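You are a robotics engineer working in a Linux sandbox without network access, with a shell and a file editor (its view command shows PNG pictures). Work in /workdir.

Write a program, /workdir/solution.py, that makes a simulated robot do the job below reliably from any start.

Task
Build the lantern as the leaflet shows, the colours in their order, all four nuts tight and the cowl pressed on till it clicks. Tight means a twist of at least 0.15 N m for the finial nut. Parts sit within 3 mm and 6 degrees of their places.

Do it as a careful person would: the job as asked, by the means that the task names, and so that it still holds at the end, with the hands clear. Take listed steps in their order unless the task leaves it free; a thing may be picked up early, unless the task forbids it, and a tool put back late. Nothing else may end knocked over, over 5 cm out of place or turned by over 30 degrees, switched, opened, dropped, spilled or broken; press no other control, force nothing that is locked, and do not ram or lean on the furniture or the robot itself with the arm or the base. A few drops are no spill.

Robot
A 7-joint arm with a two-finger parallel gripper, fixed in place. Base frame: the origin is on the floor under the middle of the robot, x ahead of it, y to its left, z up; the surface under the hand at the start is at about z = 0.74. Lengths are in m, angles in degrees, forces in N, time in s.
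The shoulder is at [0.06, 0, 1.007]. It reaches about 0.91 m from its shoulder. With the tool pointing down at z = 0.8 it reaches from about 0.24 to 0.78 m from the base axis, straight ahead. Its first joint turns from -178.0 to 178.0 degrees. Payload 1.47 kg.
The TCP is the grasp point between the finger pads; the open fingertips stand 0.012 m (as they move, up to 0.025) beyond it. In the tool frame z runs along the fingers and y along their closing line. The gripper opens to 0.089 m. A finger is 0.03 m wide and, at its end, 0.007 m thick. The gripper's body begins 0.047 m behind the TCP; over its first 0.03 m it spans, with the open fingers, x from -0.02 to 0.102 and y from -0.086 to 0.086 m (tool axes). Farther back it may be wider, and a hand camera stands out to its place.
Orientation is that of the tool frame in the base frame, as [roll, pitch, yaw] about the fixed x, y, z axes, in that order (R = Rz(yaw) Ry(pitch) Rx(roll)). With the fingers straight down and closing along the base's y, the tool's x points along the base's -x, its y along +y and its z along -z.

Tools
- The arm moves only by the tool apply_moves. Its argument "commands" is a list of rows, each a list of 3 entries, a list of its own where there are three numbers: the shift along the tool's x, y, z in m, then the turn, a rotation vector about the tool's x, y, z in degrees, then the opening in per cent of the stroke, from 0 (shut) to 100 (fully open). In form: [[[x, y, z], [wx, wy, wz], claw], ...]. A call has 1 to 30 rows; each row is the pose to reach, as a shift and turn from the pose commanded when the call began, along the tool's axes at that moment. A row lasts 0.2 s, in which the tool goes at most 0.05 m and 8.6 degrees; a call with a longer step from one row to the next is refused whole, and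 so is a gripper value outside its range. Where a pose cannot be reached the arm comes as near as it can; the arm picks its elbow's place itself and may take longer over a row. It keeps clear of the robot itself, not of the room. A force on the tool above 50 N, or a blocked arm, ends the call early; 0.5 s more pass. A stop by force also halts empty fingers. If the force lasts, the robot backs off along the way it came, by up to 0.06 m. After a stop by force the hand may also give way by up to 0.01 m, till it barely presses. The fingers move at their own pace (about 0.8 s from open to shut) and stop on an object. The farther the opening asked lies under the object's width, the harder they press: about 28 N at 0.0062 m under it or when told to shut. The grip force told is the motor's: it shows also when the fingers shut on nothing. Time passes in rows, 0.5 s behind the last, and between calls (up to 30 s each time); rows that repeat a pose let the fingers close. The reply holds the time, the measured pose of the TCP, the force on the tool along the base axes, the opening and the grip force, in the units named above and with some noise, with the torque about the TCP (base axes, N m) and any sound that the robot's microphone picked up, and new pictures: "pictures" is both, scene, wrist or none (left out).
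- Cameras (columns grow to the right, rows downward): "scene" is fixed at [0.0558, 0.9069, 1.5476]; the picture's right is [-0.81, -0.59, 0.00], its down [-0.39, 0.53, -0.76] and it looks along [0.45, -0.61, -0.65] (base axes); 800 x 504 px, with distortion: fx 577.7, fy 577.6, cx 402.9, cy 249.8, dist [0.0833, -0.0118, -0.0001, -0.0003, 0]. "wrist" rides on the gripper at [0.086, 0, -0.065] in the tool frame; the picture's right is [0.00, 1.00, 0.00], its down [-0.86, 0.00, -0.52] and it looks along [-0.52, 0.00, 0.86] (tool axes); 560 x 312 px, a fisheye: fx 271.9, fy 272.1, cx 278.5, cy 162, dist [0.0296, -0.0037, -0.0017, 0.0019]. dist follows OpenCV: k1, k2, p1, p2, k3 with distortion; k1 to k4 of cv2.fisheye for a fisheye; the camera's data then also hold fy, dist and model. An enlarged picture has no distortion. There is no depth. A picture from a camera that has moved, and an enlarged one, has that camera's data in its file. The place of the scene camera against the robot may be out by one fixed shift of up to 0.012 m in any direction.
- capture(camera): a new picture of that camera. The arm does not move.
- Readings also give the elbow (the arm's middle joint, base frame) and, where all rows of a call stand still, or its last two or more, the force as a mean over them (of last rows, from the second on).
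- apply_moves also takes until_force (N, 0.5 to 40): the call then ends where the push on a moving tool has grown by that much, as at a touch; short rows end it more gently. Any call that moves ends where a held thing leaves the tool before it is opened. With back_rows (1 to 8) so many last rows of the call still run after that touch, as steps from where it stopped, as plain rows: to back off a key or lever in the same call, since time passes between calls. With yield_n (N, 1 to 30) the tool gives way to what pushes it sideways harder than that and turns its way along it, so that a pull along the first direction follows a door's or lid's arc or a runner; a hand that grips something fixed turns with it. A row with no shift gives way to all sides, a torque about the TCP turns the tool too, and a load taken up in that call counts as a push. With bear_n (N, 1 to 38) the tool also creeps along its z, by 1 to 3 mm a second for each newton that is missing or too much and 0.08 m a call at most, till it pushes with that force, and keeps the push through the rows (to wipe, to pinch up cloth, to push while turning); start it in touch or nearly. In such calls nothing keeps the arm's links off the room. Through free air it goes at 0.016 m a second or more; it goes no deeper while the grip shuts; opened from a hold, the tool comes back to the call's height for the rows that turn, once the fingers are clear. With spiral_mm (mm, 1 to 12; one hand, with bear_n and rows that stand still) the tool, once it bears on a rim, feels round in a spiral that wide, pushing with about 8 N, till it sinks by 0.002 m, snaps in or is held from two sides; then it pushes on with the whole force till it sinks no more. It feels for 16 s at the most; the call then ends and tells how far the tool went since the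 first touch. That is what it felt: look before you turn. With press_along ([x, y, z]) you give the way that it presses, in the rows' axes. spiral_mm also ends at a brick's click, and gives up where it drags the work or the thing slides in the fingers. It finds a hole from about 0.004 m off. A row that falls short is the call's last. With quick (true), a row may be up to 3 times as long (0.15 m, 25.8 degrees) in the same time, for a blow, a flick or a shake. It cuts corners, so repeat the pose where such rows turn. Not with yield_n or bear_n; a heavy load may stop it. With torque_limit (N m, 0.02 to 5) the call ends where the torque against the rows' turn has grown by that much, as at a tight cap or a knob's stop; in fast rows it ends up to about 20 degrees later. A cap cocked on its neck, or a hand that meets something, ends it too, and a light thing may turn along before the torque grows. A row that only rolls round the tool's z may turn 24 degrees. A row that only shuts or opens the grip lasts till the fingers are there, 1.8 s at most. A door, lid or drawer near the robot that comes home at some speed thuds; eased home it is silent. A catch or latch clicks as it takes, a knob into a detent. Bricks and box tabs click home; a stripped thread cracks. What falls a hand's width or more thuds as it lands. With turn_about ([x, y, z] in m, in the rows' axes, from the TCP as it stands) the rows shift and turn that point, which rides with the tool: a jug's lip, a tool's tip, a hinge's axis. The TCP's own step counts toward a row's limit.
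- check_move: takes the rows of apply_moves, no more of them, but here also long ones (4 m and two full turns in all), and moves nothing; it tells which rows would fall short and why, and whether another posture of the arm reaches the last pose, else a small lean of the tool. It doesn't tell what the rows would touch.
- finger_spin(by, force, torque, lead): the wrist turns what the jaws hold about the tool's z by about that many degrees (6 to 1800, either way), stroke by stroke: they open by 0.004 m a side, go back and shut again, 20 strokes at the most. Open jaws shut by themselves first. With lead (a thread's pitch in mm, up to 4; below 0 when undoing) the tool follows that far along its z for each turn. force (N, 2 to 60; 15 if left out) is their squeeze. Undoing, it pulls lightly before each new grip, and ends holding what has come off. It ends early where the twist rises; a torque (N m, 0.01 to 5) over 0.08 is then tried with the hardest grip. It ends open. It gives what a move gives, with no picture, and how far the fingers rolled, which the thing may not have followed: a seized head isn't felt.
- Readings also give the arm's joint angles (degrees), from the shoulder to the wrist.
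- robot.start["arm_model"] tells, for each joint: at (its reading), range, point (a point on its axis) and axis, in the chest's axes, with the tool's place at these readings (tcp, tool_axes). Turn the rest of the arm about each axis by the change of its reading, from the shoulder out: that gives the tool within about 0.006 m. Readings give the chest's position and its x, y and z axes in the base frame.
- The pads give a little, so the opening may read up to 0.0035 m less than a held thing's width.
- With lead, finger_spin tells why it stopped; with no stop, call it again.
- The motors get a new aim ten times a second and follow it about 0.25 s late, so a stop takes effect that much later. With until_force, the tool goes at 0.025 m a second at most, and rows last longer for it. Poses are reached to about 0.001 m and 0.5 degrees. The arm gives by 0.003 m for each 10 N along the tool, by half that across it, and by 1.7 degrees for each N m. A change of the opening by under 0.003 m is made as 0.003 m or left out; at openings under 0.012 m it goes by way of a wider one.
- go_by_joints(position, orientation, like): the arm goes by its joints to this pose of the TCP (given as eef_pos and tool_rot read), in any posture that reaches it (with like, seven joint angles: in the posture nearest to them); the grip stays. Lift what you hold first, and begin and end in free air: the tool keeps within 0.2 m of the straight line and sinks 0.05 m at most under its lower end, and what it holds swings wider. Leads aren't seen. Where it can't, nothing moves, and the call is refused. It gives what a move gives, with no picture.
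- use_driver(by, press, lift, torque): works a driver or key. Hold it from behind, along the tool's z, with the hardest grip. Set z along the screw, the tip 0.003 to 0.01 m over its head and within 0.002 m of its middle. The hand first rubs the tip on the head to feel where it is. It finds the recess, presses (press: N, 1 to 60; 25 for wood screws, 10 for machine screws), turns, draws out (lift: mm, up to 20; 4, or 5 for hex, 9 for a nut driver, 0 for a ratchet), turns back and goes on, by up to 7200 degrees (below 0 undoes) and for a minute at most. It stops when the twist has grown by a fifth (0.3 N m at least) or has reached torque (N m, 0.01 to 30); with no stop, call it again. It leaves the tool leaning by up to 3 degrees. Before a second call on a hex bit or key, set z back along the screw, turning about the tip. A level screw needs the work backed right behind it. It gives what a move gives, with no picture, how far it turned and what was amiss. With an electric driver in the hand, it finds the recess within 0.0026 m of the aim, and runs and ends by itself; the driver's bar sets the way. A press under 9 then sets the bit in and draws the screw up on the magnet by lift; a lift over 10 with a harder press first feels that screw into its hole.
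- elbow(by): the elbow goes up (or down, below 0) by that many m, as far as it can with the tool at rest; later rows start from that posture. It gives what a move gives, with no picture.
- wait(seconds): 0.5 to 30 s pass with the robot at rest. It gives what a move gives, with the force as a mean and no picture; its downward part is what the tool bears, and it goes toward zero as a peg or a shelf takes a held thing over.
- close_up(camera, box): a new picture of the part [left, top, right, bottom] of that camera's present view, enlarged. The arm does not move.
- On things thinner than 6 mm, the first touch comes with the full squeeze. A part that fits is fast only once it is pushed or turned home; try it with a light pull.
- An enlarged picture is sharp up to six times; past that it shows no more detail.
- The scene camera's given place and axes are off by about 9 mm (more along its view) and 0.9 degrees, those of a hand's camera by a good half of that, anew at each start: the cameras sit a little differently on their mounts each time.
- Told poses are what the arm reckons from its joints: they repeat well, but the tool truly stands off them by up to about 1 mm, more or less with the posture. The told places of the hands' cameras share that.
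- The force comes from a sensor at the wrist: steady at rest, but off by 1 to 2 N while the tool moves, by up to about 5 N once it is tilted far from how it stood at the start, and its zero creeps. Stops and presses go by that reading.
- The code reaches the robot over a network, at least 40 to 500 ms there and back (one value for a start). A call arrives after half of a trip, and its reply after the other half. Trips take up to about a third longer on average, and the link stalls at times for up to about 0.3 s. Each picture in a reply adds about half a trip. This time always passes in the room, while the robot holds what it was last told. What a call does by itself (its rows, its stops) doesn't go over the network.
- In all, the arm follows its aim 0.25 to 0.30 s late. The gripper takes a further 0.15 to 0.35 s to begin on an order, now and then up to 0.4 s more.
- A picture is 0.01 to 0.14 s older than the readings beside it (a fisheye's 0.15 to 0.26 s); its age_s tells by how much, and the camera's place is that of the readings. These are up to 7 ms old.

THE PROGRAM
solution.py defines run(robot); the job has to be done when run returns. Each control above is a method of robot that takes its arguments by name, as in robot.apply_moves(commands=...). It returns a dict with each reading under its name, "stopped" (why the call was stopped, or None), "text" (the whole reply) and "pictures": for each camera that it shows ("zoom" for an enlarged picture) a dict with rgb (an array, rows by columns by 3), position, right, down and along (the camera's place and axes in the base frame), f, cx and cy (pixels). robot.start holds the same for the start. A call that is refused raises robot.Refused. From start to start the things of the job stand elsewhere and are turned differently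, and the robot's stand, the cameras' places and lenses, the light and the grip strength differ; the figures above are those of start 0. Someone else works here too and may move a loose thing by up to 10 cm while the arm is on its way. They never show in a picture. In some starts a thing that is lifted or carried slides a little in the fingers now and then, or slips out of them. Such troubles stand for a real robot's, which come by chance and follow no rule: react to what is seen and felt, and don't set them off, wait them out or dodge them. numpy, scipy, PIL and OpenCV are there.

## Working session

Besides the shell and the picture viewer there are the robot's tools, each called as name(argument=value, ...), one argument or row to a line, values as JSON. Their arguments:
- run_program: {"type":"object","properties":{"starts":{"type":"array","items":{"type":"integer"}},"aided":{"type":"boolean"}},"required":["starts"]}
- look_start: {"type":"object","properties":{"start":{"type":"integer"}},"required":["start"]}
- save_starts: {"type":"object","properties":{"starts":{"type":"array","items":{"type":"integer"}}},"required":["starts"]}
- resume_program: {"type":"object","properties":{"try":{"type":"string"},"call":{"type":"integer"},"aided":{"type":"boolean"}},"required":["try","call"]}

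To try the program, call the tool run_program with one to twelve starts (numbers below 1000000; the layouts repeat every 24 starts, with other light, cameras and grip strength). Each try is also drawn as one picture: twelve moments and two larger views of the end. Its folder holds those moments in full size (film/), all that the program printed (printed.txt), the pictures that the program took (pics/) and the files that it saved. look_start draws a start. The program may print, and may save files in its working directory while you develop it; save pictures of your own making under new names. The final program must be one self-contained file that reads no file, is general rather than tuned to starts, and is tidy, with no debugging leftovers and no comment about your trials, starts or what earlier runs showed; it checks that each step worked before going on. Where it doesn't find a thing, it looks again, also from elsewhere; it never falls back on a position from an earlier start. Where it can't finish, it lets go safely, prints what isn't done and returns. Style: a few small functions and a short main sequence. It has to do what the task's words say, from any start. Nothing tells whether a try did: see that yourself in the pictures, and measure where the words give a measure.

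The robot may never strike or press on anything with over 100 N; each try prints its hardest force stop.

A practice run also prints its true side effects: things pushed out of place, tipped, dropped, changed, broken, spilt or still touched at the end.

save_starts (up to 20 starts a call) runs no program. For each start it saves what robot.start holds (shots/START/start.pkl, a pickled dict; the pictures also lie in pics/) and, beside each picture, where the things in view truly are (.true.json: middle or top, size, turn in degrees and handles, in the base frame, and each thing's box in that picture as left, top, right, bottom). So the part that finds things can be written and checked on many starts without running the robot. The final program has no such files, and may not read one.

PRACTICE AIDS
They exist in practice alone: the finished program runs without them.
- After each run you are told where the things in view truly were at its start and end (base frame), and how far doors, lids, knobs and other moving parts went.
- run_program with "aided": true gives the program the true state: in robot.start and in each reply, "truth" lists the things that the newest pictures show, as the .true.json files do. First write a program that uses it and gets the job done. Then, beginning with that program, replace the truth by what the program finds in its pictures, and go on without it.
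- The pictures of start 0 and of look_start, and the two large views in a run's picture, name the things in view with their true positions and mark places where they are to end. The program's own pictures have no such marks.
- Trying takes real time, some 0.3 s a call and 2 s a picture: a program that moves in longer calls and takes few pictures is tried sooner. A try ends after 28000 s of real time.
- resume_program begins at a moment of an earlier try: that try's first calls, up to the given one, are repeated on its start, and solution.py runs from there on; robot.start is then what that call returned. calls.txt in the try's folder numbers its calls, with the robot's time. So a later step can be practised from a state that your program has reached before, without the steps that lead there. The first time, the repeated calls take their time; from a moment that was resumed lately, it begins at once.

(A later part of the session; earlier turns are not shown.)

```bash
cd /workdir && cat src/p5* src/p6*
```

```text
# ---------------------------------------------------------------- finding things on the table

# Ranges of lightness, strength of colour and hue, all measured against the table's colour.
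MATERIALS = {"table": ((-0.6, 0.5), (-1, 0.07), (-999, 999)), "black": ((-9, -0.8), (-1, 0.3), (-999, 999)),
             "paper": ((-0.3, 9), (0.07, 0.35), (10, 75)), "wax": ((0.15, 9), (0.1, 0.45), (40, 85)),
             "copper": ((-9, 9), (0.45, 9), (32, 54)), "brass": ((-9, 9), (0.3, 9), (60, 88)),
             "yellow": ((-9, 9), (0.4, 9), (60, 82)), "green": ((-9, 9), (0.2, 9), (84, 165)),
             "blue": ((-9, 9), (0.2, 9), (-130, -25)), "red": ((-9, 9), (0.4, 9), (-15, 33)),
             "wood": ((-0.7, 0.7), (0.35, 0.9), (44, 64))}


def log_colours(view):
    return np.log(cv2.GaussianBlur(view.rgb + np.float32(8), (0, 0), 0.7))


def table_colour(views, centre):
    """The commonest colour in the arm's working range toward the centre."""
    facing = pose((SHOULDER[0], 0, TABLE), (0, 0, to_polar(pose(centre))[0]))
    points = apply(facing, lattice((380, 700), (-300, 300), (0, 0), 25))
    colours = np.vstack([sample(log_colours(view), view.pixels(points))[view.sees(view.pixels(points))]
                         for view in views])
    red, green, blue = colours.T
    traits = np.c_[red - green, blue - green, green / 8]
    alike = norm(traits[:, None] - traits, axis=2) < 0.05
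    return np.median(colours[alike[np.argmax(alike.sum(axis=1))]], axis=0)


def materials(view, colour):
    """For each material, the pixels that show it."""
    red, green, blue = np.moveaxis(log_colours(view) - colour, -1, 0)
    traits = green, np.hypot(red - green, green - blue), np.degrees(np.arctan2(green - blue, red - green))
    masks = {name: np.all([(low < trait) & (trait < high) for trait, (low, high) in zip(traits, ranges)], axis=0)
             for name, ranges in MATERIALS.items()}
    masks.update({"not " + name: ~mask for name, mask in masks.items()})
    return {name: mask * view.free for name, mask in masks.items()}


class Survey:
    """Maps of what the table holds, made from several pictures."""
    CELL = 0.004

    def __init__(self, views, centre):
        self.views, self.spots, self.maps = views, {}, {}
        steps = np.arange(-0.7, 0.7, self.CELL)
        self.grid = np.dstack(np.meshgrid(centre[0] + steps, centre[1] + steps, 0.0))
        self.colour = table_colour(views, centre)
        self.masks = [materials(view, self.colour) for view in views]
        top = cv2.morphologyEx(np.uint8(self.share("table", TABLE) > 0.5), cv2.MORPH_OPEN, np.ones((9, 9)))
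        patches = cv2.findContours(top, cv2.RETR_EXTERNAL, cv2.CHAIN_APPROX_SIMPLE)[0]
        outline = cv2.convexHull(np.vstack([patch for patch in patches if cv2.contourArea(patch) > top.sum() / 20]))
        self.room = cv2.erode(cv2.fillConvexPoly(np.zeros_like(top), outline, 1), np.ones((7, 7)))
        self.room[norm((self.grid - SHOULDER)[..., :2], axis=2) > 0.92] = 0

    def share(self, material, height):
        """For each cell, the share of the pictures that show this material at this height."""
        level = round(height / self.CELL)
        if level not in self.spots:
            self.spots[level] = [np.float32(view.pixels(self.grid + (0, 0, level * self.CELL))) for view in self.views]
        if (material, level) not in self.maps:
            shown = sum(sample(masks[material], spots) for masks, spots in zip(self.masks, self.spots[level]))
            seen = sum(sample(view.free, spots) for view, spots in zip(self.views, self.spots[level]))
            self.maps[material, level] = shown / np.maximum(seen, 1)
        return self.maps[material, level]

    def fit(self, looks, stance):
        """For each cell, how well the pictures agree with a part that stands or lies there in this way."""
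        score = np.float32(self.room | (looks is LEAFLET.looks))
        for material, points in looks:
            score *= sum(np.roll(self.share(material, z), (-round(y / self.CELL), -round(x / self.CELL)), (0, 1))
                         for x, y, z in apply(stance, points)) / len(points)
        return cv2.GaussianBlur(score, (0, 0), 0.6)

    def slant(self, kind, frame):
        """The pose near the given one in which a fallen pane best fits the pictures, found by random trials."""
        chance, middle = np.random.default_rng(0), pose((0, 0, 0.05))
        best = np.array([frame @ middle])
        for reach in (1, 0.7, 0.5, 0.35, 0.25, 0.15, 0.1, 0.05):
            changes = chance.normal(size=(3000, 6)) * reach * (0.02, 0.02, 0.02, 40, 40, 40)
            trials, scores = chance.choice(best, len(changes)) @ nudge(changes), 1
            for material, points in kind.guises[0][2]:
                spots = [view.pixels(apply(trials @ inv(middle), points)) for view in self.views]
                shown = sum(sample(masks[material], at) for masks, at in zip(self.masks, spots))
                seen = sum(sample(view.free, at) for view, at in zip(self.views, spots))
                scores *= shown.sum(axis=1) / np.maximum(seen.sum(axis=1), 2 * len(points))
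            best = trials[np.argsort(-scores)[:50]]
        log("  slant %.2f" % scores.max(), level=2)  #dbg
        return best[0] @ inv(middle)

    def occupy(self, points):
        """Rule out the room that these points take up."""
        for column, row in np.rint((points[:, :2] - self.grid[0, 0, :2]) / self.CELL).astype(int):
            cv2.circle(self.room, (column, row), 3, 0, -1)

    def find(self, kind, count, doubts=()):
        """The likeliest poses of such parts; other guises and doubted places count for less."""
        guises = [(pose((0, 0, kind.rest * MM)), kind.period * (kind is not POST), kind.looks), *kind.guises]
        ways = [(looks, pose((0, 0, TABLE), (0, 0, yaw)) @ stance)
                for stance, period, looks in guises for yaw in range(0, max(period, 1), 4)]
        scores = np.array([self.fit(looks, stance) * (1 if looks is kind.looks else 0.5) for looks, stance in ways])
        best, found = scores.max(axis=0), []
        if doubts:
            best[np.any([norm(self.grid[..., :2] - place[:2], axis=2) < 0.05 for place in doubts], axis=0)] *= 0.6
        while len(found) < count and best.max() > 0.12:
            cell = np.unravel_index(np.argmax(best), best.shape)
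            log("  find", kind.name, "%.2f" % best[cell], self.grid[cell].round(3), "lean %.0f" % lean(ways[scores.argmax(axis=0)[cell]][1]), level=2)  #dbg
            found.append(pose(self.grid[cell]) @ ways[scores.argmax(axis=0)[cell]][1])
            self.occupy(apply(found[-1], kind.bulk))
            best *= self.room
        return found


def look_round(hand, centre, shift):
    """Pictures of the whole table, from far and near by turns; shift moves the viewpoints."""
    bearings = to_polar(tool_pose(centre, 0))[0] + np.arange(-60, 46, 15) + 5 * shift
    if to_polar(hand.aim)[0] > bearings.mean():
        bearings = bearings[::-1]
    views = []
    for k, bearing in enumerate(bearings):
        distance, tilt = (0.47, 38) if k % 2 else (0.39, 26)
        hand.head_for(from_polar(bearing, distance + 0.03 * shift, HIGH, 0, tilt))
        views.append(hand.look())
    return views


def viewpoint(point, distance, yaw, tilt):
    """The tool pose from which the camera sees the point at this distance, clear of the fingers."""
    sight = np.array([0.086, 0, -0.065]) + distance * np.array([-0.4, 0, 0.917])
    return tool_pose(point, yaw, tilt) @ pose(-sight)


def circle_base(hand, base):
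    """Close pictures from all round the base."""
    centre, bearing, views = raised(base, 0.04)[:3, 3], to_polar(base)[0], []
    for distance, roll, tilt, aside in ((0.34, 0, 25, 0), (0.29, 0, 0, 0.12), (0.28, -45, 0, 0), (0.28, -135, 0, 0),
                                        (0.36, -90, 0, 0), (0.29, 0, 0, -0.12), (0.28, 45, 0, 0), (0.28, 135, 0, 0)):
        hand.head_for(viewpoint(centre, distance, bearing + roll, tilt) @ pose((0, aside, 0)))
        views.append(hand.look(apply(base, np.vstack([oblong(85, 85, 10), oblong(55, 55, 134)]))))
    return views


def calibrate(hand, base, far_views):
    """Find out how the camera truly sits on the hand, from views of the base; returns the base's pose."""
    views = circle_base(hand, base)

    def frames(values, view):
        return base @ nudge(values[:6]), view.frame @ nudge(values[6:])

    spread = np.array([0.02, 0.02, 0.0005, 0.1, 0.1, 5, 0.01, 0.01, 0.01, 0.6, 0.6, 0.6])
    values, _ = fit_edges(far_views, BASE.shape, frames, np.zeros(12), spread, (9, 5))
    values, _ = fit_edges(views, BASE.shape, frames, values, spread, (30, 15, 8))
    values, support = fit_edges(views, RECESSES + ROD_TIPS, frames, values, spread, (14, 8, 5, 3, 3, 2))
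    log("calibrated", (values * np.tile([1000] * 3 + [1] * 3, 2)).round(2), "%.2f" % support, six(base @ nudge(values[:6])).round(4))  #dbg
    if support < 0.4:
        raise Setback("the base did not show clearly")
    hand.camera_fix = hand.camera_fix @ nudge(values[6:])
    return base @ nudge(values[:6])


# ---------------------------------------------------------------- choosing how to hold things

TILTS = (-31, 66)           # how far the tool may tilt near the table
HOPELESS = 100              # the price of what cannot be done


def wrist(tool):
    """Where the arm's wrist joint stands for a pose of the tool."""
    flange = tool[:3, 3] - 0.247 * tool[:3, 2]
    inward = SHOULDER - flange
    inward -= (inward @ tool[:3, 2]) * tool[:3, 2]
    return flange + 0.076 * inward / norm(inward)


def overreach(tool):
    """By how much the pose lies beyond the arm's comfortable reach; below zero within it."""
    return norm(wrist(tool) - SHOULDER) - 0.622


def strain(tool):
    """A price for stretching the arm beyond its comfortable reach."""
    return (max(overreach(tool), 0) / 0.004) ** 2 + HOPELESS * (overreach(tool) > 0.023)


def within_reach(tool):
    """The pose, drawn in toward the shoulder as far as need be."""
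    place = to_polar(tool)
    while overreach(from_polar(*place)) > 0 and place[1] > 0.3:
        place[1] -= 2 * MM
    return from_polar(*place)


def climb(tool, height):
    """The way up from a pose to a height: straight, as long as the arm reaches."""
    levels = np.linspace(tool[2, 3], max(height, tool[2, 3]), 5)[1:]
    return [within_reach(at_height(tool, level)) for level in levels]


def above_table(tool, width, table):
    """The pose, raised as far as the hand needs to grip at this width without touching the table."""
    corners = np.vstack([lattice(*box, step=999) for box in finger_boxes(width) + BODY_BOXES])
    return raised(tool, max(0, table + 1.5 * MM - apply(tool, corners)[:, 2].min()))


def clearance(tool, opening, obstacles):
    """The least distance from the hand and the wrist to the obstacles' points."""
    joint = wrist(tool)
    room = min(norm(obstacles - joint, axis=1).min() - 0.095, joint[2] - TABLE - 0.055)
    points = apply(inv(tool), obstacles[norm(obstacles - tool[:3, 3], axis=1) < 0.3])[:, None] / MM
    boxes = np.array(finger_boxes(opening) + BODY_BOXES)
    outside = np.maximum(boxes[..., 0] - points, points - boxes[..., 1])
    return (MM * (norm(np.maximum(outside, 0), axis=-1) + np.minimum(outside.max(axis=-1), 0))).min(initial=room)


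def awkwardness(tool, rise, opening, obstacles):
    """A price for a pose from which the tool has to rise straight: high if it is out of reach or
    cramped, a little if it is rolled or tilted, and more if the tilt stretches the wrist out."""
    _, _, _, roll, tilt = to_polar(tool)
    backed_off = tool @ pose((0, 0, -0.05))
    price = (roll / 100) ** 2 + 10 * (abs(roll) > 150) + abs(tilt) / 10
    price += (max(0, tilt * np.cos(np.radians(roll)) - 25) / 10) ** 2
    price += max(strain(tool), strain(backed_off), strain(raised(tool, rise)))
    price += HOPELESS * (abs(roll) > 168 or not TILTS[0] < tilt < TILTS[1])
    if price < HOPELESS:
        room = min(clearance(tool, opening, obstacles), clearance(backed_off, opening, obstacles))
        price += (max(0, 0.014 - room) / 0.003) ** 2 + HOPELESS * (room < 0)
    return price


def grasp(kind, frame, yaw, tilt):
    """The tool pose at which the pads lie on the part's band, or on its waist if it has fallen over."""
    low, high = np.multiply(kind.band, MM)
    tip = finger_reach(kind.width * MM)
    if fallen(frame):
        waist = apply(frame, np.array([[0, 0, max(low, high / 2)]]))[0]
        tool = tool_pose(waist, yaw, tilt) @ pose((0, 0, 0.009 - tip))
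        return above_table(tool, kind.width * MM, apply(frame, kind.outline)[:, 2].min() - 2 * MM * kind.by_edges)
    foot, middle = apply(frame, np.array([[0, 0, low], [0, 0, (low + high) / 2]]))
    tool = tool_pose(middle, yaw, tilt) @ pose((0.3 * tilt * MM, 0, (high - low) / 2 - tip))
    corners = apply(tool, np.array([[-0.015, 0, tip], [0.015, 0, tip]]))
    return raised(tool, foot[2] - corners[:, 2].min())


def likenesses(frame, period):
    """The poses in which a part of this period looks the same as in the given one."""
    return [frame @ pose(turn=(0, 0, turn)) for turn in np.arange(0, 360, period or 15)]


def cheapest(options):
    return min(options, key=lambda option: option[0])


def best_seating(kind, seat, held, obstacles):
    """The price and the pose of the seat's likeness that the hand can best put the held part in."""
    rise, opening = kind.travel * MM + kind.slack, (kind.width + 10) * MM
    return cheapest([(awkwardness(frame @ inv(held), rise, opening, obstacles), frame)
                     for frame in likenesses(seat, kind.period)])


def best_parking(load, spots, obstacles):
    """The price and the pose in which the load is best put on one of the spots: as upright as can be."""
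    kind, options = load.kind, []
    for rank, spot in enumerate(spots):
        for angle, place in product(kind.leans, likenesses(spot, 0)):
            if angle < lean(load.origin) + 20:
                frame = place @ kind.resting(angle)
                tool = above_table(frame @ inv(load.held), kind.width * MM, spot[2, 3])
                price = rank / 3 + angle / 3 + awkwardness(tool, 0.05, (kind.width + 12) * MM, obstacles)
                options.append((price, frame))
    return cheapest(options)


def sequel(kind, frame, seat, tool, obstacles):
    """A price for what has to follow a grasp: righting the part, taking it anew, or seating it."""
    tilt = to_polar(tool)[4]
    if kind.by_edges:
        held = squared(inv(tool) @ frame)
        return HOPELESS if abs(frame[2, 1]) > 0.07 else best_seating(kind, seat, held, obstacles)[0]
    if fallen(frame):
        righting = (lean(frame) if lean(frame) < 135 else 90) * np.sign(-tool[:3, 1] @ frame[:3, 1])
        return 30 * (not TILTS[0] < tilt + righting < TILTS[1])
    if askew(frame):
        return 40 * abs(tool[:3, 1] @ frame[:3, 2])
    if kind.period:
        return best_seating(kind, seat, inv(tool) @ frame, obstacles)[0]
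    return 8 * (abs(tilt) > 2)


def best_grasp(kind, frame, seat, obstacles):
    """The price, yaw and tilt of the best way to take a part, and its pose as that grasp sees it."""
    if abs(frame[2, 2]) > 0.85:
        ways = [(heading(like), frame if kind is ROOF else like)
                for like in likenesses(frame, 0 if kind is ROOF else kind.period)]
    else:
        ends = [frame] + [frame @ pose((0, 0, kind.height), (180, 0, 0))] * (kind is POST or kind.by_edges)
        ways = [(heading(end) + turn, end) for end in ends for turn in (0, 180)]
    options = []
    for tilt in sorted(range(-30, 61, 5), key=abs):
        for yaw, like in ways:
            tool = grasp(kind, like, yaw, tilt)
            price = awkwardness(tool, kind.lift * MM, (kind.width + 14) * MM, obstacles)
            if price < HOPELESS:
                price += sequel(kind, like, seat, tool, obstacles)
            options.append((price, yaw, tilt, like))
        if cheapest(options)[0] < abs(tilt) / 10 + 0.5:
            break
    return cheapest(options)


def best_drag(top, spots, obstacles):
    """The price of drawing a part by the point on its top to one of the spots, and the tool's first and last pose."""
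    def hindrance(spot):
        room = norm(obstacles[::3, None, :2] - np.linspace(top, spot, 9)[:, :2], axis=2).min(axis=0)
        return norm((spot - top)[:2]) - 3 * np.minimum(room, 0.11).mean() + 9 * (room[0] - room.min())

    way, options = pose((min(spots, key=hindrance) - top) * (1, 1, 0)), []
    for yaw, tilt in product(range(0, 360, 15), (0, 15, 30, 45)):
        tool = tool_pose(top, yaw, tilt) @ pose((0.015 * (tilt > 0), 0, -finger_reach(0)))
        options.append((max(awkwardness(end, 0.03, 0, obstacles) for end in (tool, way @ tool)), tool, way @ tool))
    return cheapest(options)
```

```bash
cd /workdir && cat src/p7* src/p8*
```

```text
# ---------------------------------------------------------------- the workbench

class Bench:
    """What stands where: the base, the parts that are fitted, the loose ones, the leaflet and the racks."""

    def __init__(self, hand):
        self.hand = hand
        camera = camera_pose(hand.robot.start["pictures"]["scene"])
        self.centre = camera[:3, 3] + camera[:3, 2] * (TABLE - camera[2, 3]) / camera[2, 2]
        self.base, self.surveys = None, 0
        self.pushed = False         # whether the base may have been pushed out of its place
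        self.loose, self.fitted = [], []
        self.leaflets, self.racks = [], []
        self.origins = {}           # where the first part of each kind was taken from
        self.doubts = []            # places where a part seemed to be, but was not
        self.upset = set()          # the kinds of part that may have fallen over

    def survey(self):
        """Look over the table for all that is still to be fitted."""
        hand = self.hand
        hand.head_for(*climb(hand.aim, HIGH))
        hand.straighten()
        views = look_round(hand, self.centre, (0, 1, -1)[self.surveys % 3])
        self.surveys += 1
        if self.base is None:
            self.set_out(views)
        elif self.pushed:
            self.check_base()
        survey = Survey(views, self.centre)
        survey.occupy(np.vstack([apply(self.base, BASE.bulk)] + self.leaflets))
        self.bare = survey.grid[::9, ::9][cv2.erode(survey.room, np.ones((31, 31)))[::9, ::9] > 0]
        wanted = [kind for kind, _ in STEPS[len(self.fitted):]]
        self.loose = [(kind, frame) for kind, frame in self.loose if kind in PANES]
        missing = set(wanted) - {kind for kind, _ in self.loose}
        for kind in sorted(missing, key=lambda kind: (not kind.rest, kind is not ROOF, -kind.width, kind.name)):
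            if self.racks and not kind.rest and kind is not ROOF:
                survey.occupy(np.vstack(self.racks))
            self.loose += [(kind, raised(frame, self.top - TABLE))
                           for frame in survey.find(kind, wanted.count(kind), self.doubts)]
        self.racks = self.racks or [apply(frame, kind.stand) for kind, frame in self.loose if kind.rest]

    def set_out(self, views):
        """Find the base and the leaflet, and turn the base's x away from the robot."""
        survey = Survey(views, self.centre)
        bases, leaflets = survey.find(BASE, 1), survey.find(LEAFLET, 1)
        if not bases:
            raise Setback("the base was not found")
        base = calibrate(self.hand, bases[0], views)
        self.base = min(likenesses(base, 90), key=lambda frame: abs(wrap(heading(frame) - to_polar(base)[0])))
        self.top = self.base[2, 3]
        self.leaflets = [apply(frame, LEAFLET.bulk) for frame in leaflets]
        for view in views:
            view.frame = camera_pose(view.picture) @ self.hand.camera_fix

    def check_base(self):
        """Find the base anew, where the tips of its rods still show."""
        views = circle_base(self.hand, self.base)
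        base, support = locate(views, ROD_TIPS, self.base, (12, 12, 0, 0, 0, 6), (10, 10, 0, 0, 0, 5))
        log("  NOTE base", (six(inv(self.base) @ base) * ([1000] * 3 + [1] * 3)).round(2), "%.2f" % support)  #dbg
        self.base, self.pushed = base if support > 0.25 else self.base, False

    def obstacles(self):
        things = [(BASE, self.base)] + self.fitted + self.loose
        return np.vstack([apply(frame, kind.bulk) for kind, frame in things] + self.leaflets + self.racks)

    def free_spots(self):
        """Bare places in easy reach, the best first."""
        obstacles = self.obstacles()[::3, :2]

        def price(spot):
            room = norm(obstacles - spot[:2], axis=1).min()
            return abs(norm((spot - SHOULDER)[:2]) - 0.52) + 0.3 * norm((spot - self.centre)[:2]) - 5 * min(room, 0.11)

        return [pose(spot + (0, 0, self.top)) for spot in sorted(self.bare, key=price)[:10]]

    def pop(self, kind):
        """Take the nearest loose part of a kind off the list; those that lie come last.
        A pane that seems to stand between two slots leans out of its own, on the next pane."""
        choices = [(to_polar(frame)[1] + fallen(frame), k)
                   for k, (other, frame) in enumerate(self.loose) if other is kind]
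        if not choices:
            raise Setback(f"no {kind.name} was found")
        frame = self.loose.pop(min(choices)[1])[1]
        slot = self.origins.get(kind, frame)
        aside = (inv(slot) @ frame)[1, 3]
        if kind in PANES and not fallen(frame) and 0.012 < abs(aside) < 0.042:
            return slot @ pose((0, 0, 0.018), (-33 * np.sign(aside), 0, 0))
        return frame


# ---------------------------------------------------------------- taking and fitting parts

def travel(hand, goal):
    """Go up, across and down to the goal; where the hand has to lie flat, with the elbow raised,
    and where the robot's own stand is in the way, in another posture."""
    height = TABLE + 0.19 + (norm(hand.load.held[:3, 3]) if hand.load else 0.03)
    up, down = climb(hand.aim, height), climb(goal, height)[::-1] + [goal]
    across = [within_reach(frame) for frame in hand.path(up[-1], down[0], 0.1)]
    try:
        if to_polar(goal)[4] < 52:
            hand.glide(*up, *across, *down[1:])
        else:
            hand.glide(*up, *across)
            hand.call("elbow", by=0.3)
            hand.glide(*down)
    except OutOfReach:
        hand.change_posture(within_reach(at_height(goal, HIGH)))
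        hand.glide(*down)


def look_at(hand, kind, frame, margin):
    """A picture enlarged to a part, with a margin in mm."""
    corners = apply(frame, kind.outline)
    return hand.look((corners[:, None] + block(margin, margin, -margin, margin / 2)).reshape(-1, 3))


def freedom(kind, frame):
    """How far a loose part's pose may be out, along and about the axes of its spot."""
    if kind.period and askew(frame):
        return np.array([9, 9, 8, 0, 8, 8] if kind is POST else [9, 9, 8, 8, 8, 20])
    turn = 45 if kind is POST else 20 if kind.period else 22 * (abs(frame[2, 2]) < 0.98)
    return np.array([9, 9, 1, 0, 0, turn])


def recognise(views, kind, guess):
    """How strongly the pictures speak for a part near the guess, their best support, and its pose."""
    spread, spot, span = freedom(kind, guess), kind.spot(guess, TABLE), 30 if kind is ROOF else 14
    seen, support = locate(views[:1], kind.shape, guess, (span, span, 0, 0, 0, spread[5]), spread, spot)
    supports = [support] + [locate([view], kind.shape, seen, (0,) * 6, spread / 2, spot)[1] for view in views[1:]]
    if len(views) > 1:
        seen = locate(views, kind.shape, seen, (0,) * 6, spread, spot)[0]
    weight = sum(share * len(edge_points(view, kind.shape, seen)[0]) ** 0.5 for view, share in zip(views, supports))
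    log("    lean %.0f heading %.0f weight %.1f" % (lean(seen), heading(seen), weight), np.round(supports, 2), level=2)  #dbg
    return weight, max(supports), seen if askew(guess) else at_height(seen, guess[2, 3])


def inspect(hand, bench, kind, frame):
    """Look at a loose part from above, and also from the side if it may have fallen over.
    Returns its pose and the first picture."""
    spot = kind.spot(frame, bench.top)
    bearing, distance = to_polar(spot)[:2]
    top = spot[:3, 3] if fallen(frame) else apply(frame, np.array([[0, 0, kind.band[0] * MM]]))[0]
    stations, guesses, views = [(bearing, np.clip((distance - 0.35) * 150, 0, 30))], [frame], []
    if kind in PANES:
        stations = [(bearing + wrap(heading(frame) + 90 - bearing, 180), 45 * (distance > 0.6))]
    elif kind in bench.upset:
        guesses += [like @ kind.resting(angle) for angle in kind.leans
                    for like in likenesses(spot, (kind.period or 45) if angle % 180 else 360)]
    if len(guesses) > 1 or askew(frame):
        stations.append((bearing + np.copysign(80, wrap(bearing - to_polar(bench.base)[0])), -8))
    for yaw, tilt in stations:
        with suppress(OutOfReach):
            travel(hand, within_reach(viewpoint(top, max(0.22, 1.05 - top[2]), yaw, tilt)))
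        views.append(look_at(hand, kind, frame, 20 + 10 * (len(stations) > 1)))
    _, support, seen = max((recognise(views, kind, guess) for guess in guesses), key=lambda fit: fit[0])
    note(hand, "inspect", views[0], kind, seen, support)  #dbg
    if support < (0.45 if fallen(seen) else 0.25):
        bench.doubts.append(spot[:3, 3])
        raise Setback(f"the {kind.name} is not where it was seen")
    return seen, views[0]


def drag_clear(hand, bench, kind, frame):
    """Draw a part out into the open, with the shut fingertips bearing on its top."""
    middle = kind.spot(frame, 0)[:3, 3]
    top = middle + (0, 0, apply(frame, kind.outline)[:, 2].max())
    price, first, last = best_drag(top, bench.bare, bench.obstacles())
    log("  drag %.1f" % price, to_polar(first).round(2), (last - first)[:2, 3].round(3))  #dbg
    if price < HOPELESS:
        hand.opening = 0
        travel(hand, raised(first, 0.02))
        hand.feel(at_height(first, first[2, 3] - top[2] + bench.top), 3)
        path = [pose((last - first)[:3, 3] * share) @ hand.aim for share in np.linspace(0, 1, 30)]
        hand.call("apply_moves", commands=hand.rows(path), bear_n=4, press_along=list(-hand.aim[2, :3]))
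        log("  dragged", hand.reply["text"][:300].replace("\n", "|"))  #dbg
        hand.glide(raised(hand.aim, 0.03))


def take(hand, bench, kind, frame, seat):
    """Grip a loose part and lift it free."""
    hand.straighten()
    frame, first_view = inspect(hand, bench, kind, frame)
    price, yaw, tilt, frame = best_grasp(kind, frame, seat, bench.obstacles())
    log("  grasp price %.1f roll %.0f tilt %.0f lean %.0f" % (price, wrap(yaw - to_polar(frame)[0]), tilt, lean(frame)))  #dbg
    if price >= HOPELESS:
        bench.doubts.append(kind.spot(frame, bench.top)[:3, 3])
        if fallen(frame) or not kind.rest:
            drag_clear(hand, bench, kind, frame)
        raise Setback(f"the hand cannot get at the {kind.name}")
    yaw -= heading(frame)
    hand.opening = (kind.width + 14) * MM
    travel(hand, grasp(kind, frame, heading(frame) + yaw, tilt) @ pose((0, 0, -0.025 - kind.slack)))
    view, spot = look_at(hand, kind, frame, 10), kind.spot(frame, bench.top)
    spread = np.minimum(freedom(kind, frame), (2, 2, 0.7, 0, 2, 2))
    seen, support = locate([view], kind.shape, frame, (0, 4, 0, 0, 0, 3) if kind in PANES else (0,) * 6, spread, spot)
    note(hand, "near", view, kind, seen, support)  #dbg
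    if support < 0.22:
        raise Setback(f"the {kind.name} has been moved")
    frame = at_height(locate([first_view, view], kind.shape, seen, (0,) * 6, spread, spot)[0], frame[2, 3])
    if not hand.feel(grasp(kind, frame, heading(frame) + yaw, tilt), 7):
        raise Setback(f"the fingers met something at the {kind.name}")
    hand.set_opening(0, pause=2)
    log("  closed", hand.width, hand.reply["finger_force"], hand.reply["wrist_force"], level=2)  #dbg
    if abs(hand.width / MM - kind.width + 0.5) > 2:
        raise Setback(f"the {kind.name} was not gripped")
    held = centred(inv(hand.pose) @ frame)
    hand.load = Load(kind, held if kind is ROOF else squared(held), frame)
    bench.origins.setdefault(kind, frame)
    hand.glide(raised(hand.aim, kind.lift * MM), step=0.012)


def centred(held):
    """The pose of a gripped part once the pads have pushed it to their middle."""
    return pose((0, -held[1, 3], 0)) @ held


def squared(held):
    """The pose of a gripped part once the pads have laid it flat against themselves."""
    turn = Rotation.align_vectors([[0, np.sign(held[1, 1]), 0]], [held[:3, 1]])[0]
    return centred(pose(turn=turn.as_rotvec(degrees=True)) @ held)


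def check_grip(hand):
    if hand.width < hand.load.kind.width * MM / 2:
        raise Setback(f"the {hand.load.kind.name} has slipped out")


def check_slide(hand):
    """See how far the part has slid in the fingers, and allow for it; returns how far that is."""
    load = hand.load
    kind, guess = load.kind, hand.pose @ load.held
    view, pivot = look_at(hand, kind, guess, 15), pose(hand.pose[:3, 3], (0, 0, heading(hand.pose)))
    shape = [(style, ANY, corners) for style, _, corners in kind.shape]
    turn = 8 * (kind is ROOF)
    frame, support = locate([view], shape, raised(guess, -kind.slack / 2), (0, 0, kind.slack / MM / 2 + 3, 0, 0, turn),
                            (0.7, 0.3, 5, 0.3, 0.7, turn), pivot)
    note(hand, "hold", view, kind, frame, support)  #dbg
    log("    held change", (six(inv(guess) @ frame) * ([1000] * 3 + [1] * 3)).round(1), hand.width)  #dbg
    if support > 0.22:
        load.held = inv(hand.pose) @ (frame if kind is ROOF else at_height(guess, frame[2, 3]))
    return norm(apply(hand.pose @ load.held, kind.outline) - apply(guess, kind.outline), axis=1).max()


def load_above(hand, frame):
    """How far the load stands above the frame."""
    return (hand.pose @ hand.load.held)[2, 3] - frame[2, 3]


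def lower(hand, frame, force):
    """Lower the load till it bears; returns how far it stays above the frame."""
    hand.feel(raised(hand.aim, -load_above(hand, frame) - hand.load.kind.slack - 0.008), force)
    log("  down", force, (six(inv(frame) @ hand.pose @ hand.load.held) * ([1000] * 3 + [1] * 3)).round(1), hand.reply["wrist_force"], hand.reply["torque"], hand.reply.get("heard") or "")  #dbg
    check_grip(hand)
    return load_above(hand, frame)


def let_go(hand, kind):
    """Open the fingers and draw them back from the part."""
    hand.load = None
    hand.set_opening((kind.width + 12) * MM)
    hand.glide(hand.aim @ pose((0, 0, -0.015 - kind.slack)), step=0.015)


def set_down(hand, bench, frame):
    """Put the load down, but keep the hand off the table; a pane is tried to each side till it finds its slot."""
    kind = hand.load.kind
    for aside in (0, 1, -1, 2, -2, 3, -3, 0):
        place = raised(frame @ pose((0, aside * MM, 0)), -0.005)
        tool = above_table(place @ inv(hand.load.held), kind.width * MM, bench.top)
        travel(hand, raised(tool, kind.lift * MM + kind.slack + 0.008))
        check_grip(hand)
        hand.feel(tool, 4)
        log("  set down", (six(inv(frame) @ hand.pose @ hand.load.held) * ([1000] * 3 + [1] * 3)).round(1), hand.reply["wrist_force"], hand.reply["joint angles"])  #dbg
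        if kind not in PANES or load_above(hand, frame) < 0.008:
            break
    let_go(hand, kind)


def put_aside(hand, bench):
    """Put the load on a free spot, or else back where it was; returns its pose."""
    load = hand.load
    price, frame = best_parking(load, bench.free_spots(), bench.obstacles())
    log("  park %.1f lean %.0f" % (price, lean(frame)), to_polar(frame @ inv(load.held)).round(2))  #dbg
    frame = frame if price < HOPELESS else load.origin
    set_down(hand, bench, frame)
    return frame


def catch_thread(hand):
    """Turn the held nut while bearing on it; tells whether it then withstands a light pull."""
    turns = [hand.aim @ pose(turn=(0, 0, max(0, 15 * k))) for k in range(-5, 7)]
    hand.call("apply_moves", commands=hand.rows(turns), bear_n=5)
    height = hand.pose[2, 3]
    hand.call("apply_moves", commands=hand.rows([raised(hand.aim, k * MM) for k in (2, 4, 6, 6)]), until_force=9)
    log("  pull %.1f" % ((hand.pose[2, 3] - height) / MM), hand.reply["wrist_force"], hand.reply["stopped"])  #dbg
    return hand.pose[2, 3] - height < 0.0015


def ease_in(hand, seat):
    """Lower a tall load slowly into its seat's mouth, as a hard touch would swing it in the fingers.
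    Tells whether it got in."""
    entered = hand.feel(raised(hand.aim, (hand.load.kind.travel - 8) * MM - load_above(hand, seat)), 5, step=0.0015)
    log("  down", 5, (six(inv(seat) @ hand.pose @ hand.load.held) * ([1000] * 3 + [1] * 3)).round(1), hand.reply["wrist_force"], hand.reply["torque"]) if not entered else None  #dbg
    check_grip(hand)
    return entered


def sink(hand, seat, height):
    """Lower the load into its seat from this height, and once more if it turns out to have slid in
    the fingers. Tells whether it got there."""
    kind = hand.load.kind
    allowed = kind.slack if kind in PANES else (kind.proud + 2) * MM
    for _ in range(2):
        hand.glide(at_height(seat @ inv(hand.load.held), height))
        entered = kind.height < 60 or ease_in(hand, seat)
        sunk = entered and (lower(hand, seat, 6) < allowed or lower(hand, seat, 12) < allowed)
        if sunk and (kind is not NUT or catch_thread(hand)):
            return True
        hand.glide(at_height(hand.aim, height), step=0.012)
        if not entered or kind in PANES or check_slide(hand) < 0.5 * MM:
            break
    return False


def insert(hand, bench, seat):
    """Put the load into its seat, trying a little to each side where it catches."""
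    kind = hand.load.kind
    _, seat = best_seating(kind, seat, hand.load.held, bench.obstacles())
    log("  seat price %.1f" % _, to_polar(seat @ inv(hand.load.held)).round(2))  #dbg
    travel(hand, raised(seat, (kind.travel + 3) * MM + kind.slack) @ inv(hand.load.held))
    check_grip(hand)
    height = hand.aim[2, 3]
    for offset in np.vstack([np.zeros(3), ring(1.2, 0, count=4), ring(2.4, 0, count=8)]):
        if sink(hand, seat @ pose(offset), height):
            return seat
    bench.pushed = True
    raise Setback(f"the {kind.name} does not go into its seat")


def press(hand, kind, seat, force):
    """Press on a part's top with the fingertips; returns how far it stands above its seat."""
    top = raised(seat, kind.outline[:, 2].max() + finger_reach(kind.gap * MM) + MM)[:3, 3]
    tool = tool_pose(top, heading(hand.aim) + 180)
    hand.glide(at_height(hand.aim, max(hand.aim[2, 3], top[2] + kind.slack + 0.01)))
    hand.set_opening(kind.gap * MM)
    hand.glide(at_height(tool, hand.aim[2, 3]))
    over = hand.aim
    if not hand.feel(raised(tool, -0.005 - force * 0.0004), force, step=0.003):
        log("  stop at %.1f" % ((hand.pose[2, 3] - top[2]) / MM), hand.reply["wrist_force"], hand.reply.get("heard") or "")  #dbg
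        hand.call("apply_moves", commands=hand.rows([hand.aim] * 6), bear_n=4)
    above = hand.pose[2, 3] - top[2]
    log("  pressed %.1f" % (above / MM), hand.reply["wrist_force"], "snap" * ("snap" in hand.heard))  #dbg
    hand.call("apply_moves", commands=hand.rows(hand.path(hand.aim, over, 0.02) + [over] * 2))
    return above


def screw_down(hand, seat):
    """Spin the held nut down its rod till it is tight; returns how far it has turned."""
    hand.load, turned = None, 90
    for by in (360, 900, 720, 540, 540, 540):
        reply = hand.call("finger_spin", by=by, force=15, torque=0.18, lead=1.0)
        log("  spin", reply.get("fingers rolled"), reply.get("strokes"), reply["stopped"], reply.get("heard") or "", "t %.0f" % reply["t"])  #dbg
        hand.opening, turned = hand.width, turned + reply["fingers rolled"]
        if "twist" in (reply["stopped"] or ""):
            break
        if hand.width < NUT.width * MM / 2:
            raise Setback("the nut has fallen off its rod")
        if reply["stopped"]:
            raise DeadEnd("the nut could not be turned: " + reply["stopped"])
        hand.glide(grasp(NUT, raised(seat, max(NUT.proud - turned / 360, 0.5) * MM), heading(hand.aim) + 180, 0))
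    else:
        raise DeadEnd("the nut does not tighten")
    hand.call("finger_spin", by=30, force=60, torque=0.3)
    reply = hand.reply  #dbg
    log("  spin", reply.get("fingers rolled"), reply.get("strokes"), reply["stopped"], reply.get("heard") or "", "t %.0f" % reply["t"])  #dbg
    return turned
```

```bash
cd /workdir && cat src/p9* src/p0*; sed -n 50,68p src/p3*; cat dev/e25.py dev/pd.py dev/mkx.sh
```

```text
# ---------------------------------------------------------------- the job

def fetch(hand, bench, kind, frame, seat):
    """Take a loose part in a grip that can seat it; on the way it may be righted and taken anew."""
    for _ in range(5):
        take(hand, bench, kind, frame, seat)
        crooked = askew(hand.load.origin) or kind is NUT and abs(to_polar(hand.pose)[4]) > 2
        if kind in PANES or not crooked and best_seating(kind, seat, hand.load.held, bench.obstacles())[0] < 60:
            return
        frame = put_aside(hand, bench)
    raise Setback(f"the {kind.name} could not be taken in a fitting grip")


def press_home(hand, kind, seat):
    """Press on a part that was let go, and make sure that it is home; the cowl has to click."""
    for force in (32, 38) if kind is COWL else (10, 20):
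        above = press(hand, kind, seat, force)
        if above < -0.004:
            raise Setback(f"the {kind.name} is not at its seat")
        if above < 0.0025 and (kind is not COWL or "snap" in hand.heard):
            return
    raise DeadEnd(f"the {kind.name} did not go home")


def fit(hand, bench, kind, frame, seat):
    """Take a loose part and put it home."""
    fetch(hand, bench, kind, frame, seat)
    hand.heard = ""
    seat = insert(hand, bench, seat)
    if kind is NUT:
        home = screw_down(hand, seat) > 360 * (NUT.proud - 1)
    else:
        home = abs(load_above(hand, seat)) < 0.002 and kind is not COWL
    let_go(hand, kind)
    if not home:
        press_home(hand, kind, seat)
    bench.fitted.append((kind, seat))


def fit_by_edges(hand, bench, kind, frame, seat):
    """Take a fallen pane by its side edges, let it go as deep in its grooves as can be, and press it home."""
    edges, quarter = edgewise(kind, frame), pose(turn=(0, 0, 90))
    part_way = raised(seat, (kind.travel - edges.travel) * MM) @ quarter
    take(hand, bench, edges, frame @ quarter, part_way)
    insert(hand, bench, part_way)
    let_go(hand, edges)
    hand.glide(*climb(hand.aim, TABLE + 0.27))
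    press_home(hand, kind, seat)
    bench.fitted.append((kind, seat))


def free_hand(hand, bench):
    """Put back what is held, a post on the table rather than on its peg, and open the fingers."""
    load = hand.load
    if load and hand.width > load.kind.width * MM / 2:
        hand.head_for(*climb(hand.aim, TABLE + 0.25))
        hand.straighten()
        if load.kind is POST:
            put_aside(hand, bench)
        else:
            set_down(hand, bench, load.origin)
    hand.load = None
    hand.set_opening(max(hand.opening, hand.width + 0.012))


def do_step(hand, bench, kind, seat):
    """Fit one part; after a setback, look over the table anew and try again."""
    log(kind.name.upper())  #dbg
    for attempt in range(10):
        try:
            if attempt or bench.base is None:
                free_hand(hand, bench)
                bench.survey()
                if attempt: log_truth(hand, kind)  #dbg
            frame = bench.pop(kind)
            way = fit_by_edges if kind in PANES and askew(frame) else fit
            return way(hand, bench, kind, frame, bench.base @ seat)
        except (Setback, hand.robot.Refused) as trouble:
            print(f"Setback with the {kind.name}: {trouble}")
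            bench.upset.add(kind)
            log("SETBACK", trouble, hand.width, hand.reply.get("heard"), "t %.0f" % hand.reply["t"], (hand.pose[:3, 3] * 1000).round(), hand.load and ((hand.pose @ hand.load.held - hand.load.origin)[:3, 3] * 1000).round())  #dbg
    raise DeadEnd(f"the {kind.name} could not be fitted")


def run(robot):
    robot = Spy(robot)  #dbg
    hand = Hand(robot)
    bench = Bench(hand)
    try:
        for kind, seat in STEPS:
            do_step(hand, bench, kind, seat)
        print("The lantern is built.")
    except Exception as trouble:
        log("GAVE UP"); log(traceback.format_exc())  #dbg
        print(f"Stopped: {trouble}. Not fitted:", ", ".join(kind.name for kind, _ in STEPS[len(bench.fitted):]))
        with suppress(Setback, robot.Refused):
            free_hand(hand, bench)
    with suppress(Setback, robot.Refused):
        hand.head_for(*climb(hand.aim, HIGH))
    dump()  #dbg
import pickle, time, traceback
KEPT = []
LEVEL = 1
def log(*a, level=1):
    with open("log%d.txt" % 2, "a") as f: print(*a, file=f)
    if level == 1:
        with open("log1.txt", "a") as f: print(*a, file=f)
def keep(view, hand):
    view.n = len(KEPT)
    KEPT.append(dict(picture=view.picture, frame=view.frame, tool=view.tool, pose=hand.pose, width=hand.width, fix=hand.camera_fix, t=hand.reply["t"], q=hand.reply["joint angles"], free=view.free > 0.5, fits=[]))
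def dump():
    pickle.dump(KEPT, open("views.pkl", "wb"))
TN={'socket':'candle socket','candle':'votive candle','post':'corner post','roof':'lantern roof','nut':'finial nut','cowl':'chimney cowl'}
class Spy:
    def __init__(self, robot): self.r=robot; self.start=robot.start; self.Refused=robot.Refused; self.truth=None; self.n=0
    def __getattr__(self, name):
        def f(**k):
            self.n+=1
            r=getattr(self.r,name)(**k)
            if r.get("truth"): self.truth=r["truth"]
            if name not in ("apply_moves","capture","close_up") or "bear_n" in k or r.get("heard"): log("    [%d]"%self.n,name,{a:b for a,b in k.items() if a!="commands"},r["text"][:900].replace("\n"," | "),level=2)
            return r
        return f
def note(hand, what, view, kind, frame, support):
    KEPT[view.n]["fits"].append((what, kind.name, frame, support))
    tr = getattr(hand.robot, "truth", None); e=""
    if isinstance(tr, dict): tr=tr.get("things")
    tr=[t for t in tr or [] if t["name"]==TN.get(kind.name,kind.name)]
    if tr:
        c=lambda t: apply(frame,np.array([[0,0,kind.height/2]]))[0]
        t=min(tr,key=lambda t:norm(t["centre"]-c(t)))
        KEPT[view.n]["truth"]=t
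        e="err %s tilt %s/%.0f"%(((c(t)-t["centre"])*1000).round(1),t.get("tilt"),lean(frame))+(" dyaw %.1f"%wrap(heading(frame)-t["yaw"],kind.period) if kind.period else "")
    log("  %s #%d [%s]" % (what, view.n, getattr(hand.robot,"n","")), (frame[:3, 3] * 1000).round(1), "sup %.2f" % support, "t %.0f" % hand.reply["t"], e)
np.set_printoptions(suppress=True, linewidth=200)
def log_truth(hand, kind):
    tr = getattr(hand.robot, "truth", None) or []
    log("  TRUTH", [(t["name"], t["centre"], t.get("tilt")) for t in tr if kind and t["name"]==TN.get(kind.name,kind.name)])

    def path(self, start, goal, step):
        """Poses on an arc round the shoulder, turning the way that the last joint allows."""
        first, last = to_polar(start), to_polar(goal)
        joint = self.reply["joint angles"][6]
        if start is self.aim:
            first[3] = wrap(first[3] + joint) - joint
        last[0] = first[0] + wrap(last[0] - first[0])
        bearing, distance, height, roll, tilt = last - first
        length = norm([np.radians(bearing) * max(first[1], last[1]), distance, height])
        count = int(max(length / step, norm([bearing + roll, tilt]) / 7.5)) + 1
        return [from_polar(*(first + (last - first) * k / count)) for k in range(1, count + 1)]

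    def follow(self, path, **options):
        """Run through the poses; tells whether the tool got to the end."""
        while path:
            count = 22 if len(path) > 30 or norm(six(inv(self.aim) @ path[-1])[3:]) > 120 else 30
            stretch, path = [self.aim] + path[:count], path[count:]
            self.note(self.robot.apply_moves(commands=self.rows(stretch[1:]), **options))

real_insert = insert
DROPPED = set()
import builtins
def print(*a, **k):
    if k: builtins.print(*a, **k)
def insert(hand, bench, seat):
    n = len(bench.fitted)
    if n in DROPPED or hand.load.kind not in PANES: return real_insert(hand, bench, seat)
    DROPPED.add(n)
    kind = hand.load.kind
    if n == 6 + int(LEAN_RED) :
        slot = hand.load.origin; side = 1 if (RNG.random() < 0.5 and n == 6) else -1
        side *= np.sign(slot[0, 1])
        lean_pose = slot @ pose((0, 0, 0.0195), (-side * 2, 0, 0))
        hand.glide(raised(slot, 0.023) @ inv(hand.load.held))
        hand.glide(raised(slot, 0.0225) @ pose((0, side * 0.003, 0)) @ inv(hand.load.held))
        hand.opening = 0.02
        hand.call("apply_moves", commands=hand.rows([hand.aim]))
        hand.glide(raised(pose(slot[:3, 1] * side * 0.012) @ hand.aim, 0.012), raised(pose(slot[:3, 1] * side * 0.02) @ hand.aim, 0.04), step=0.006)
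        hand.load = None
        raise Setback("LEAN")
    _, seat = best_seating(kind, seat, hand.load.held, bench.obstacles())
    goal = raised(seat, kind.travel * MM + kind.slack + 0.003) @ inv(hand.load.held)
    height = TABLE + 0.19 + norm(hand.load.held[:3, 3])
    up, down = climb(hand.aim, height), climb(goal, height)[::-1]
    across = [within_reach(frame) for frame in hand.path(up[-1], down[0], 0.035)]
    k = int(RNG.uniform(0, 0.7) * len(across))
    hand.glide(*up, *across[:max(k - 2, 0)])
    path = across[max(k - 2, 0):k + 2]
    rows = hand.rows(path); hand.opening = (kind.width + 12) * MM; later = hand.rows(path)
    hand.call("apply_moves", commands=rows[:1] + later[1:] + later[-1:] * 3)
    hand.load = None
    raise Setback("DROP %d/%d" % (k, len(across)))

def run(robot):
    global RNG, LEAN_RED
    robot = Spy(robot)
    hand = Hand(robot); bench = Bench(hand)
    RNG = np.random.default_rng(int(abs(robot.start["pictures"]["scene"]["f"]) * 1000) + int(abs(robot.start["eef_pos"][1]) * 1e4))
    LEAN_RED = RNG.random() < 0.4
    for kind, seat in STEPS[:10]:
        if kind in (SOCKET, CANDLE):
            if bench.base is None: bench.survey()
            bench.fitted.append((kind, bench.base @ seat)); continue
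        try:
            do_step(hand, bench, kind, seat); log("  DONE")
        except Exception as t:
            log("  LOST", t)
            if not isinstance(t, DeadEnd): log(traceback.format_exc())
            bench.fitted.append((kind, bench.base @ seat))
            try: free_hand(hand, bench); bench.survey()
            except Exception: pass
    hand.head_for(*climb(hand.aim, HIGH))
    dump()
import glob,re,sys
for d in sorted(glob.glob('runs/%s_start%s'%(sys.argv[1],sys.argv[2] if len(sys.argv)>2 else '*'))):
    print('==',d[5:]); on=False; n=0
    for l in open(d+'/log1.txt').read().splitlines():
        if 'PANE' in l: on=True; print(l); continue
        if not on or 'NOTE posture' in l or 'NOTE now' in l or 'dragged' in l: continue
        if l.startswith('  down 5 '): n+=1; last=l; continue
        if n: print('  %dx'%n,last[:48]); n=0
        l=re.sub(r' +',' ',l)
        l=re.sub(r'#\d+ \[\d+\] \[.*?\] ','',l); l=re.sub(r' t \d+','',l); l=re.sub(r' dyaw.*','',l)
        if l.startswith('SETBACK'): l=re.sub(r' [\d.]+ (None|thud).*','',l).replace('the ','')[:70]
        if l.startswith((' down',' set down',' stop at',' pressed')): l=l[:l.find(']')+1]
        print(l[:120])
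#!/bin/sh
cd /workdir; cat src/p1_* src/p0_* src/p[2-8]*_* $1 > solution.py; python -m py_compile solution.py
```

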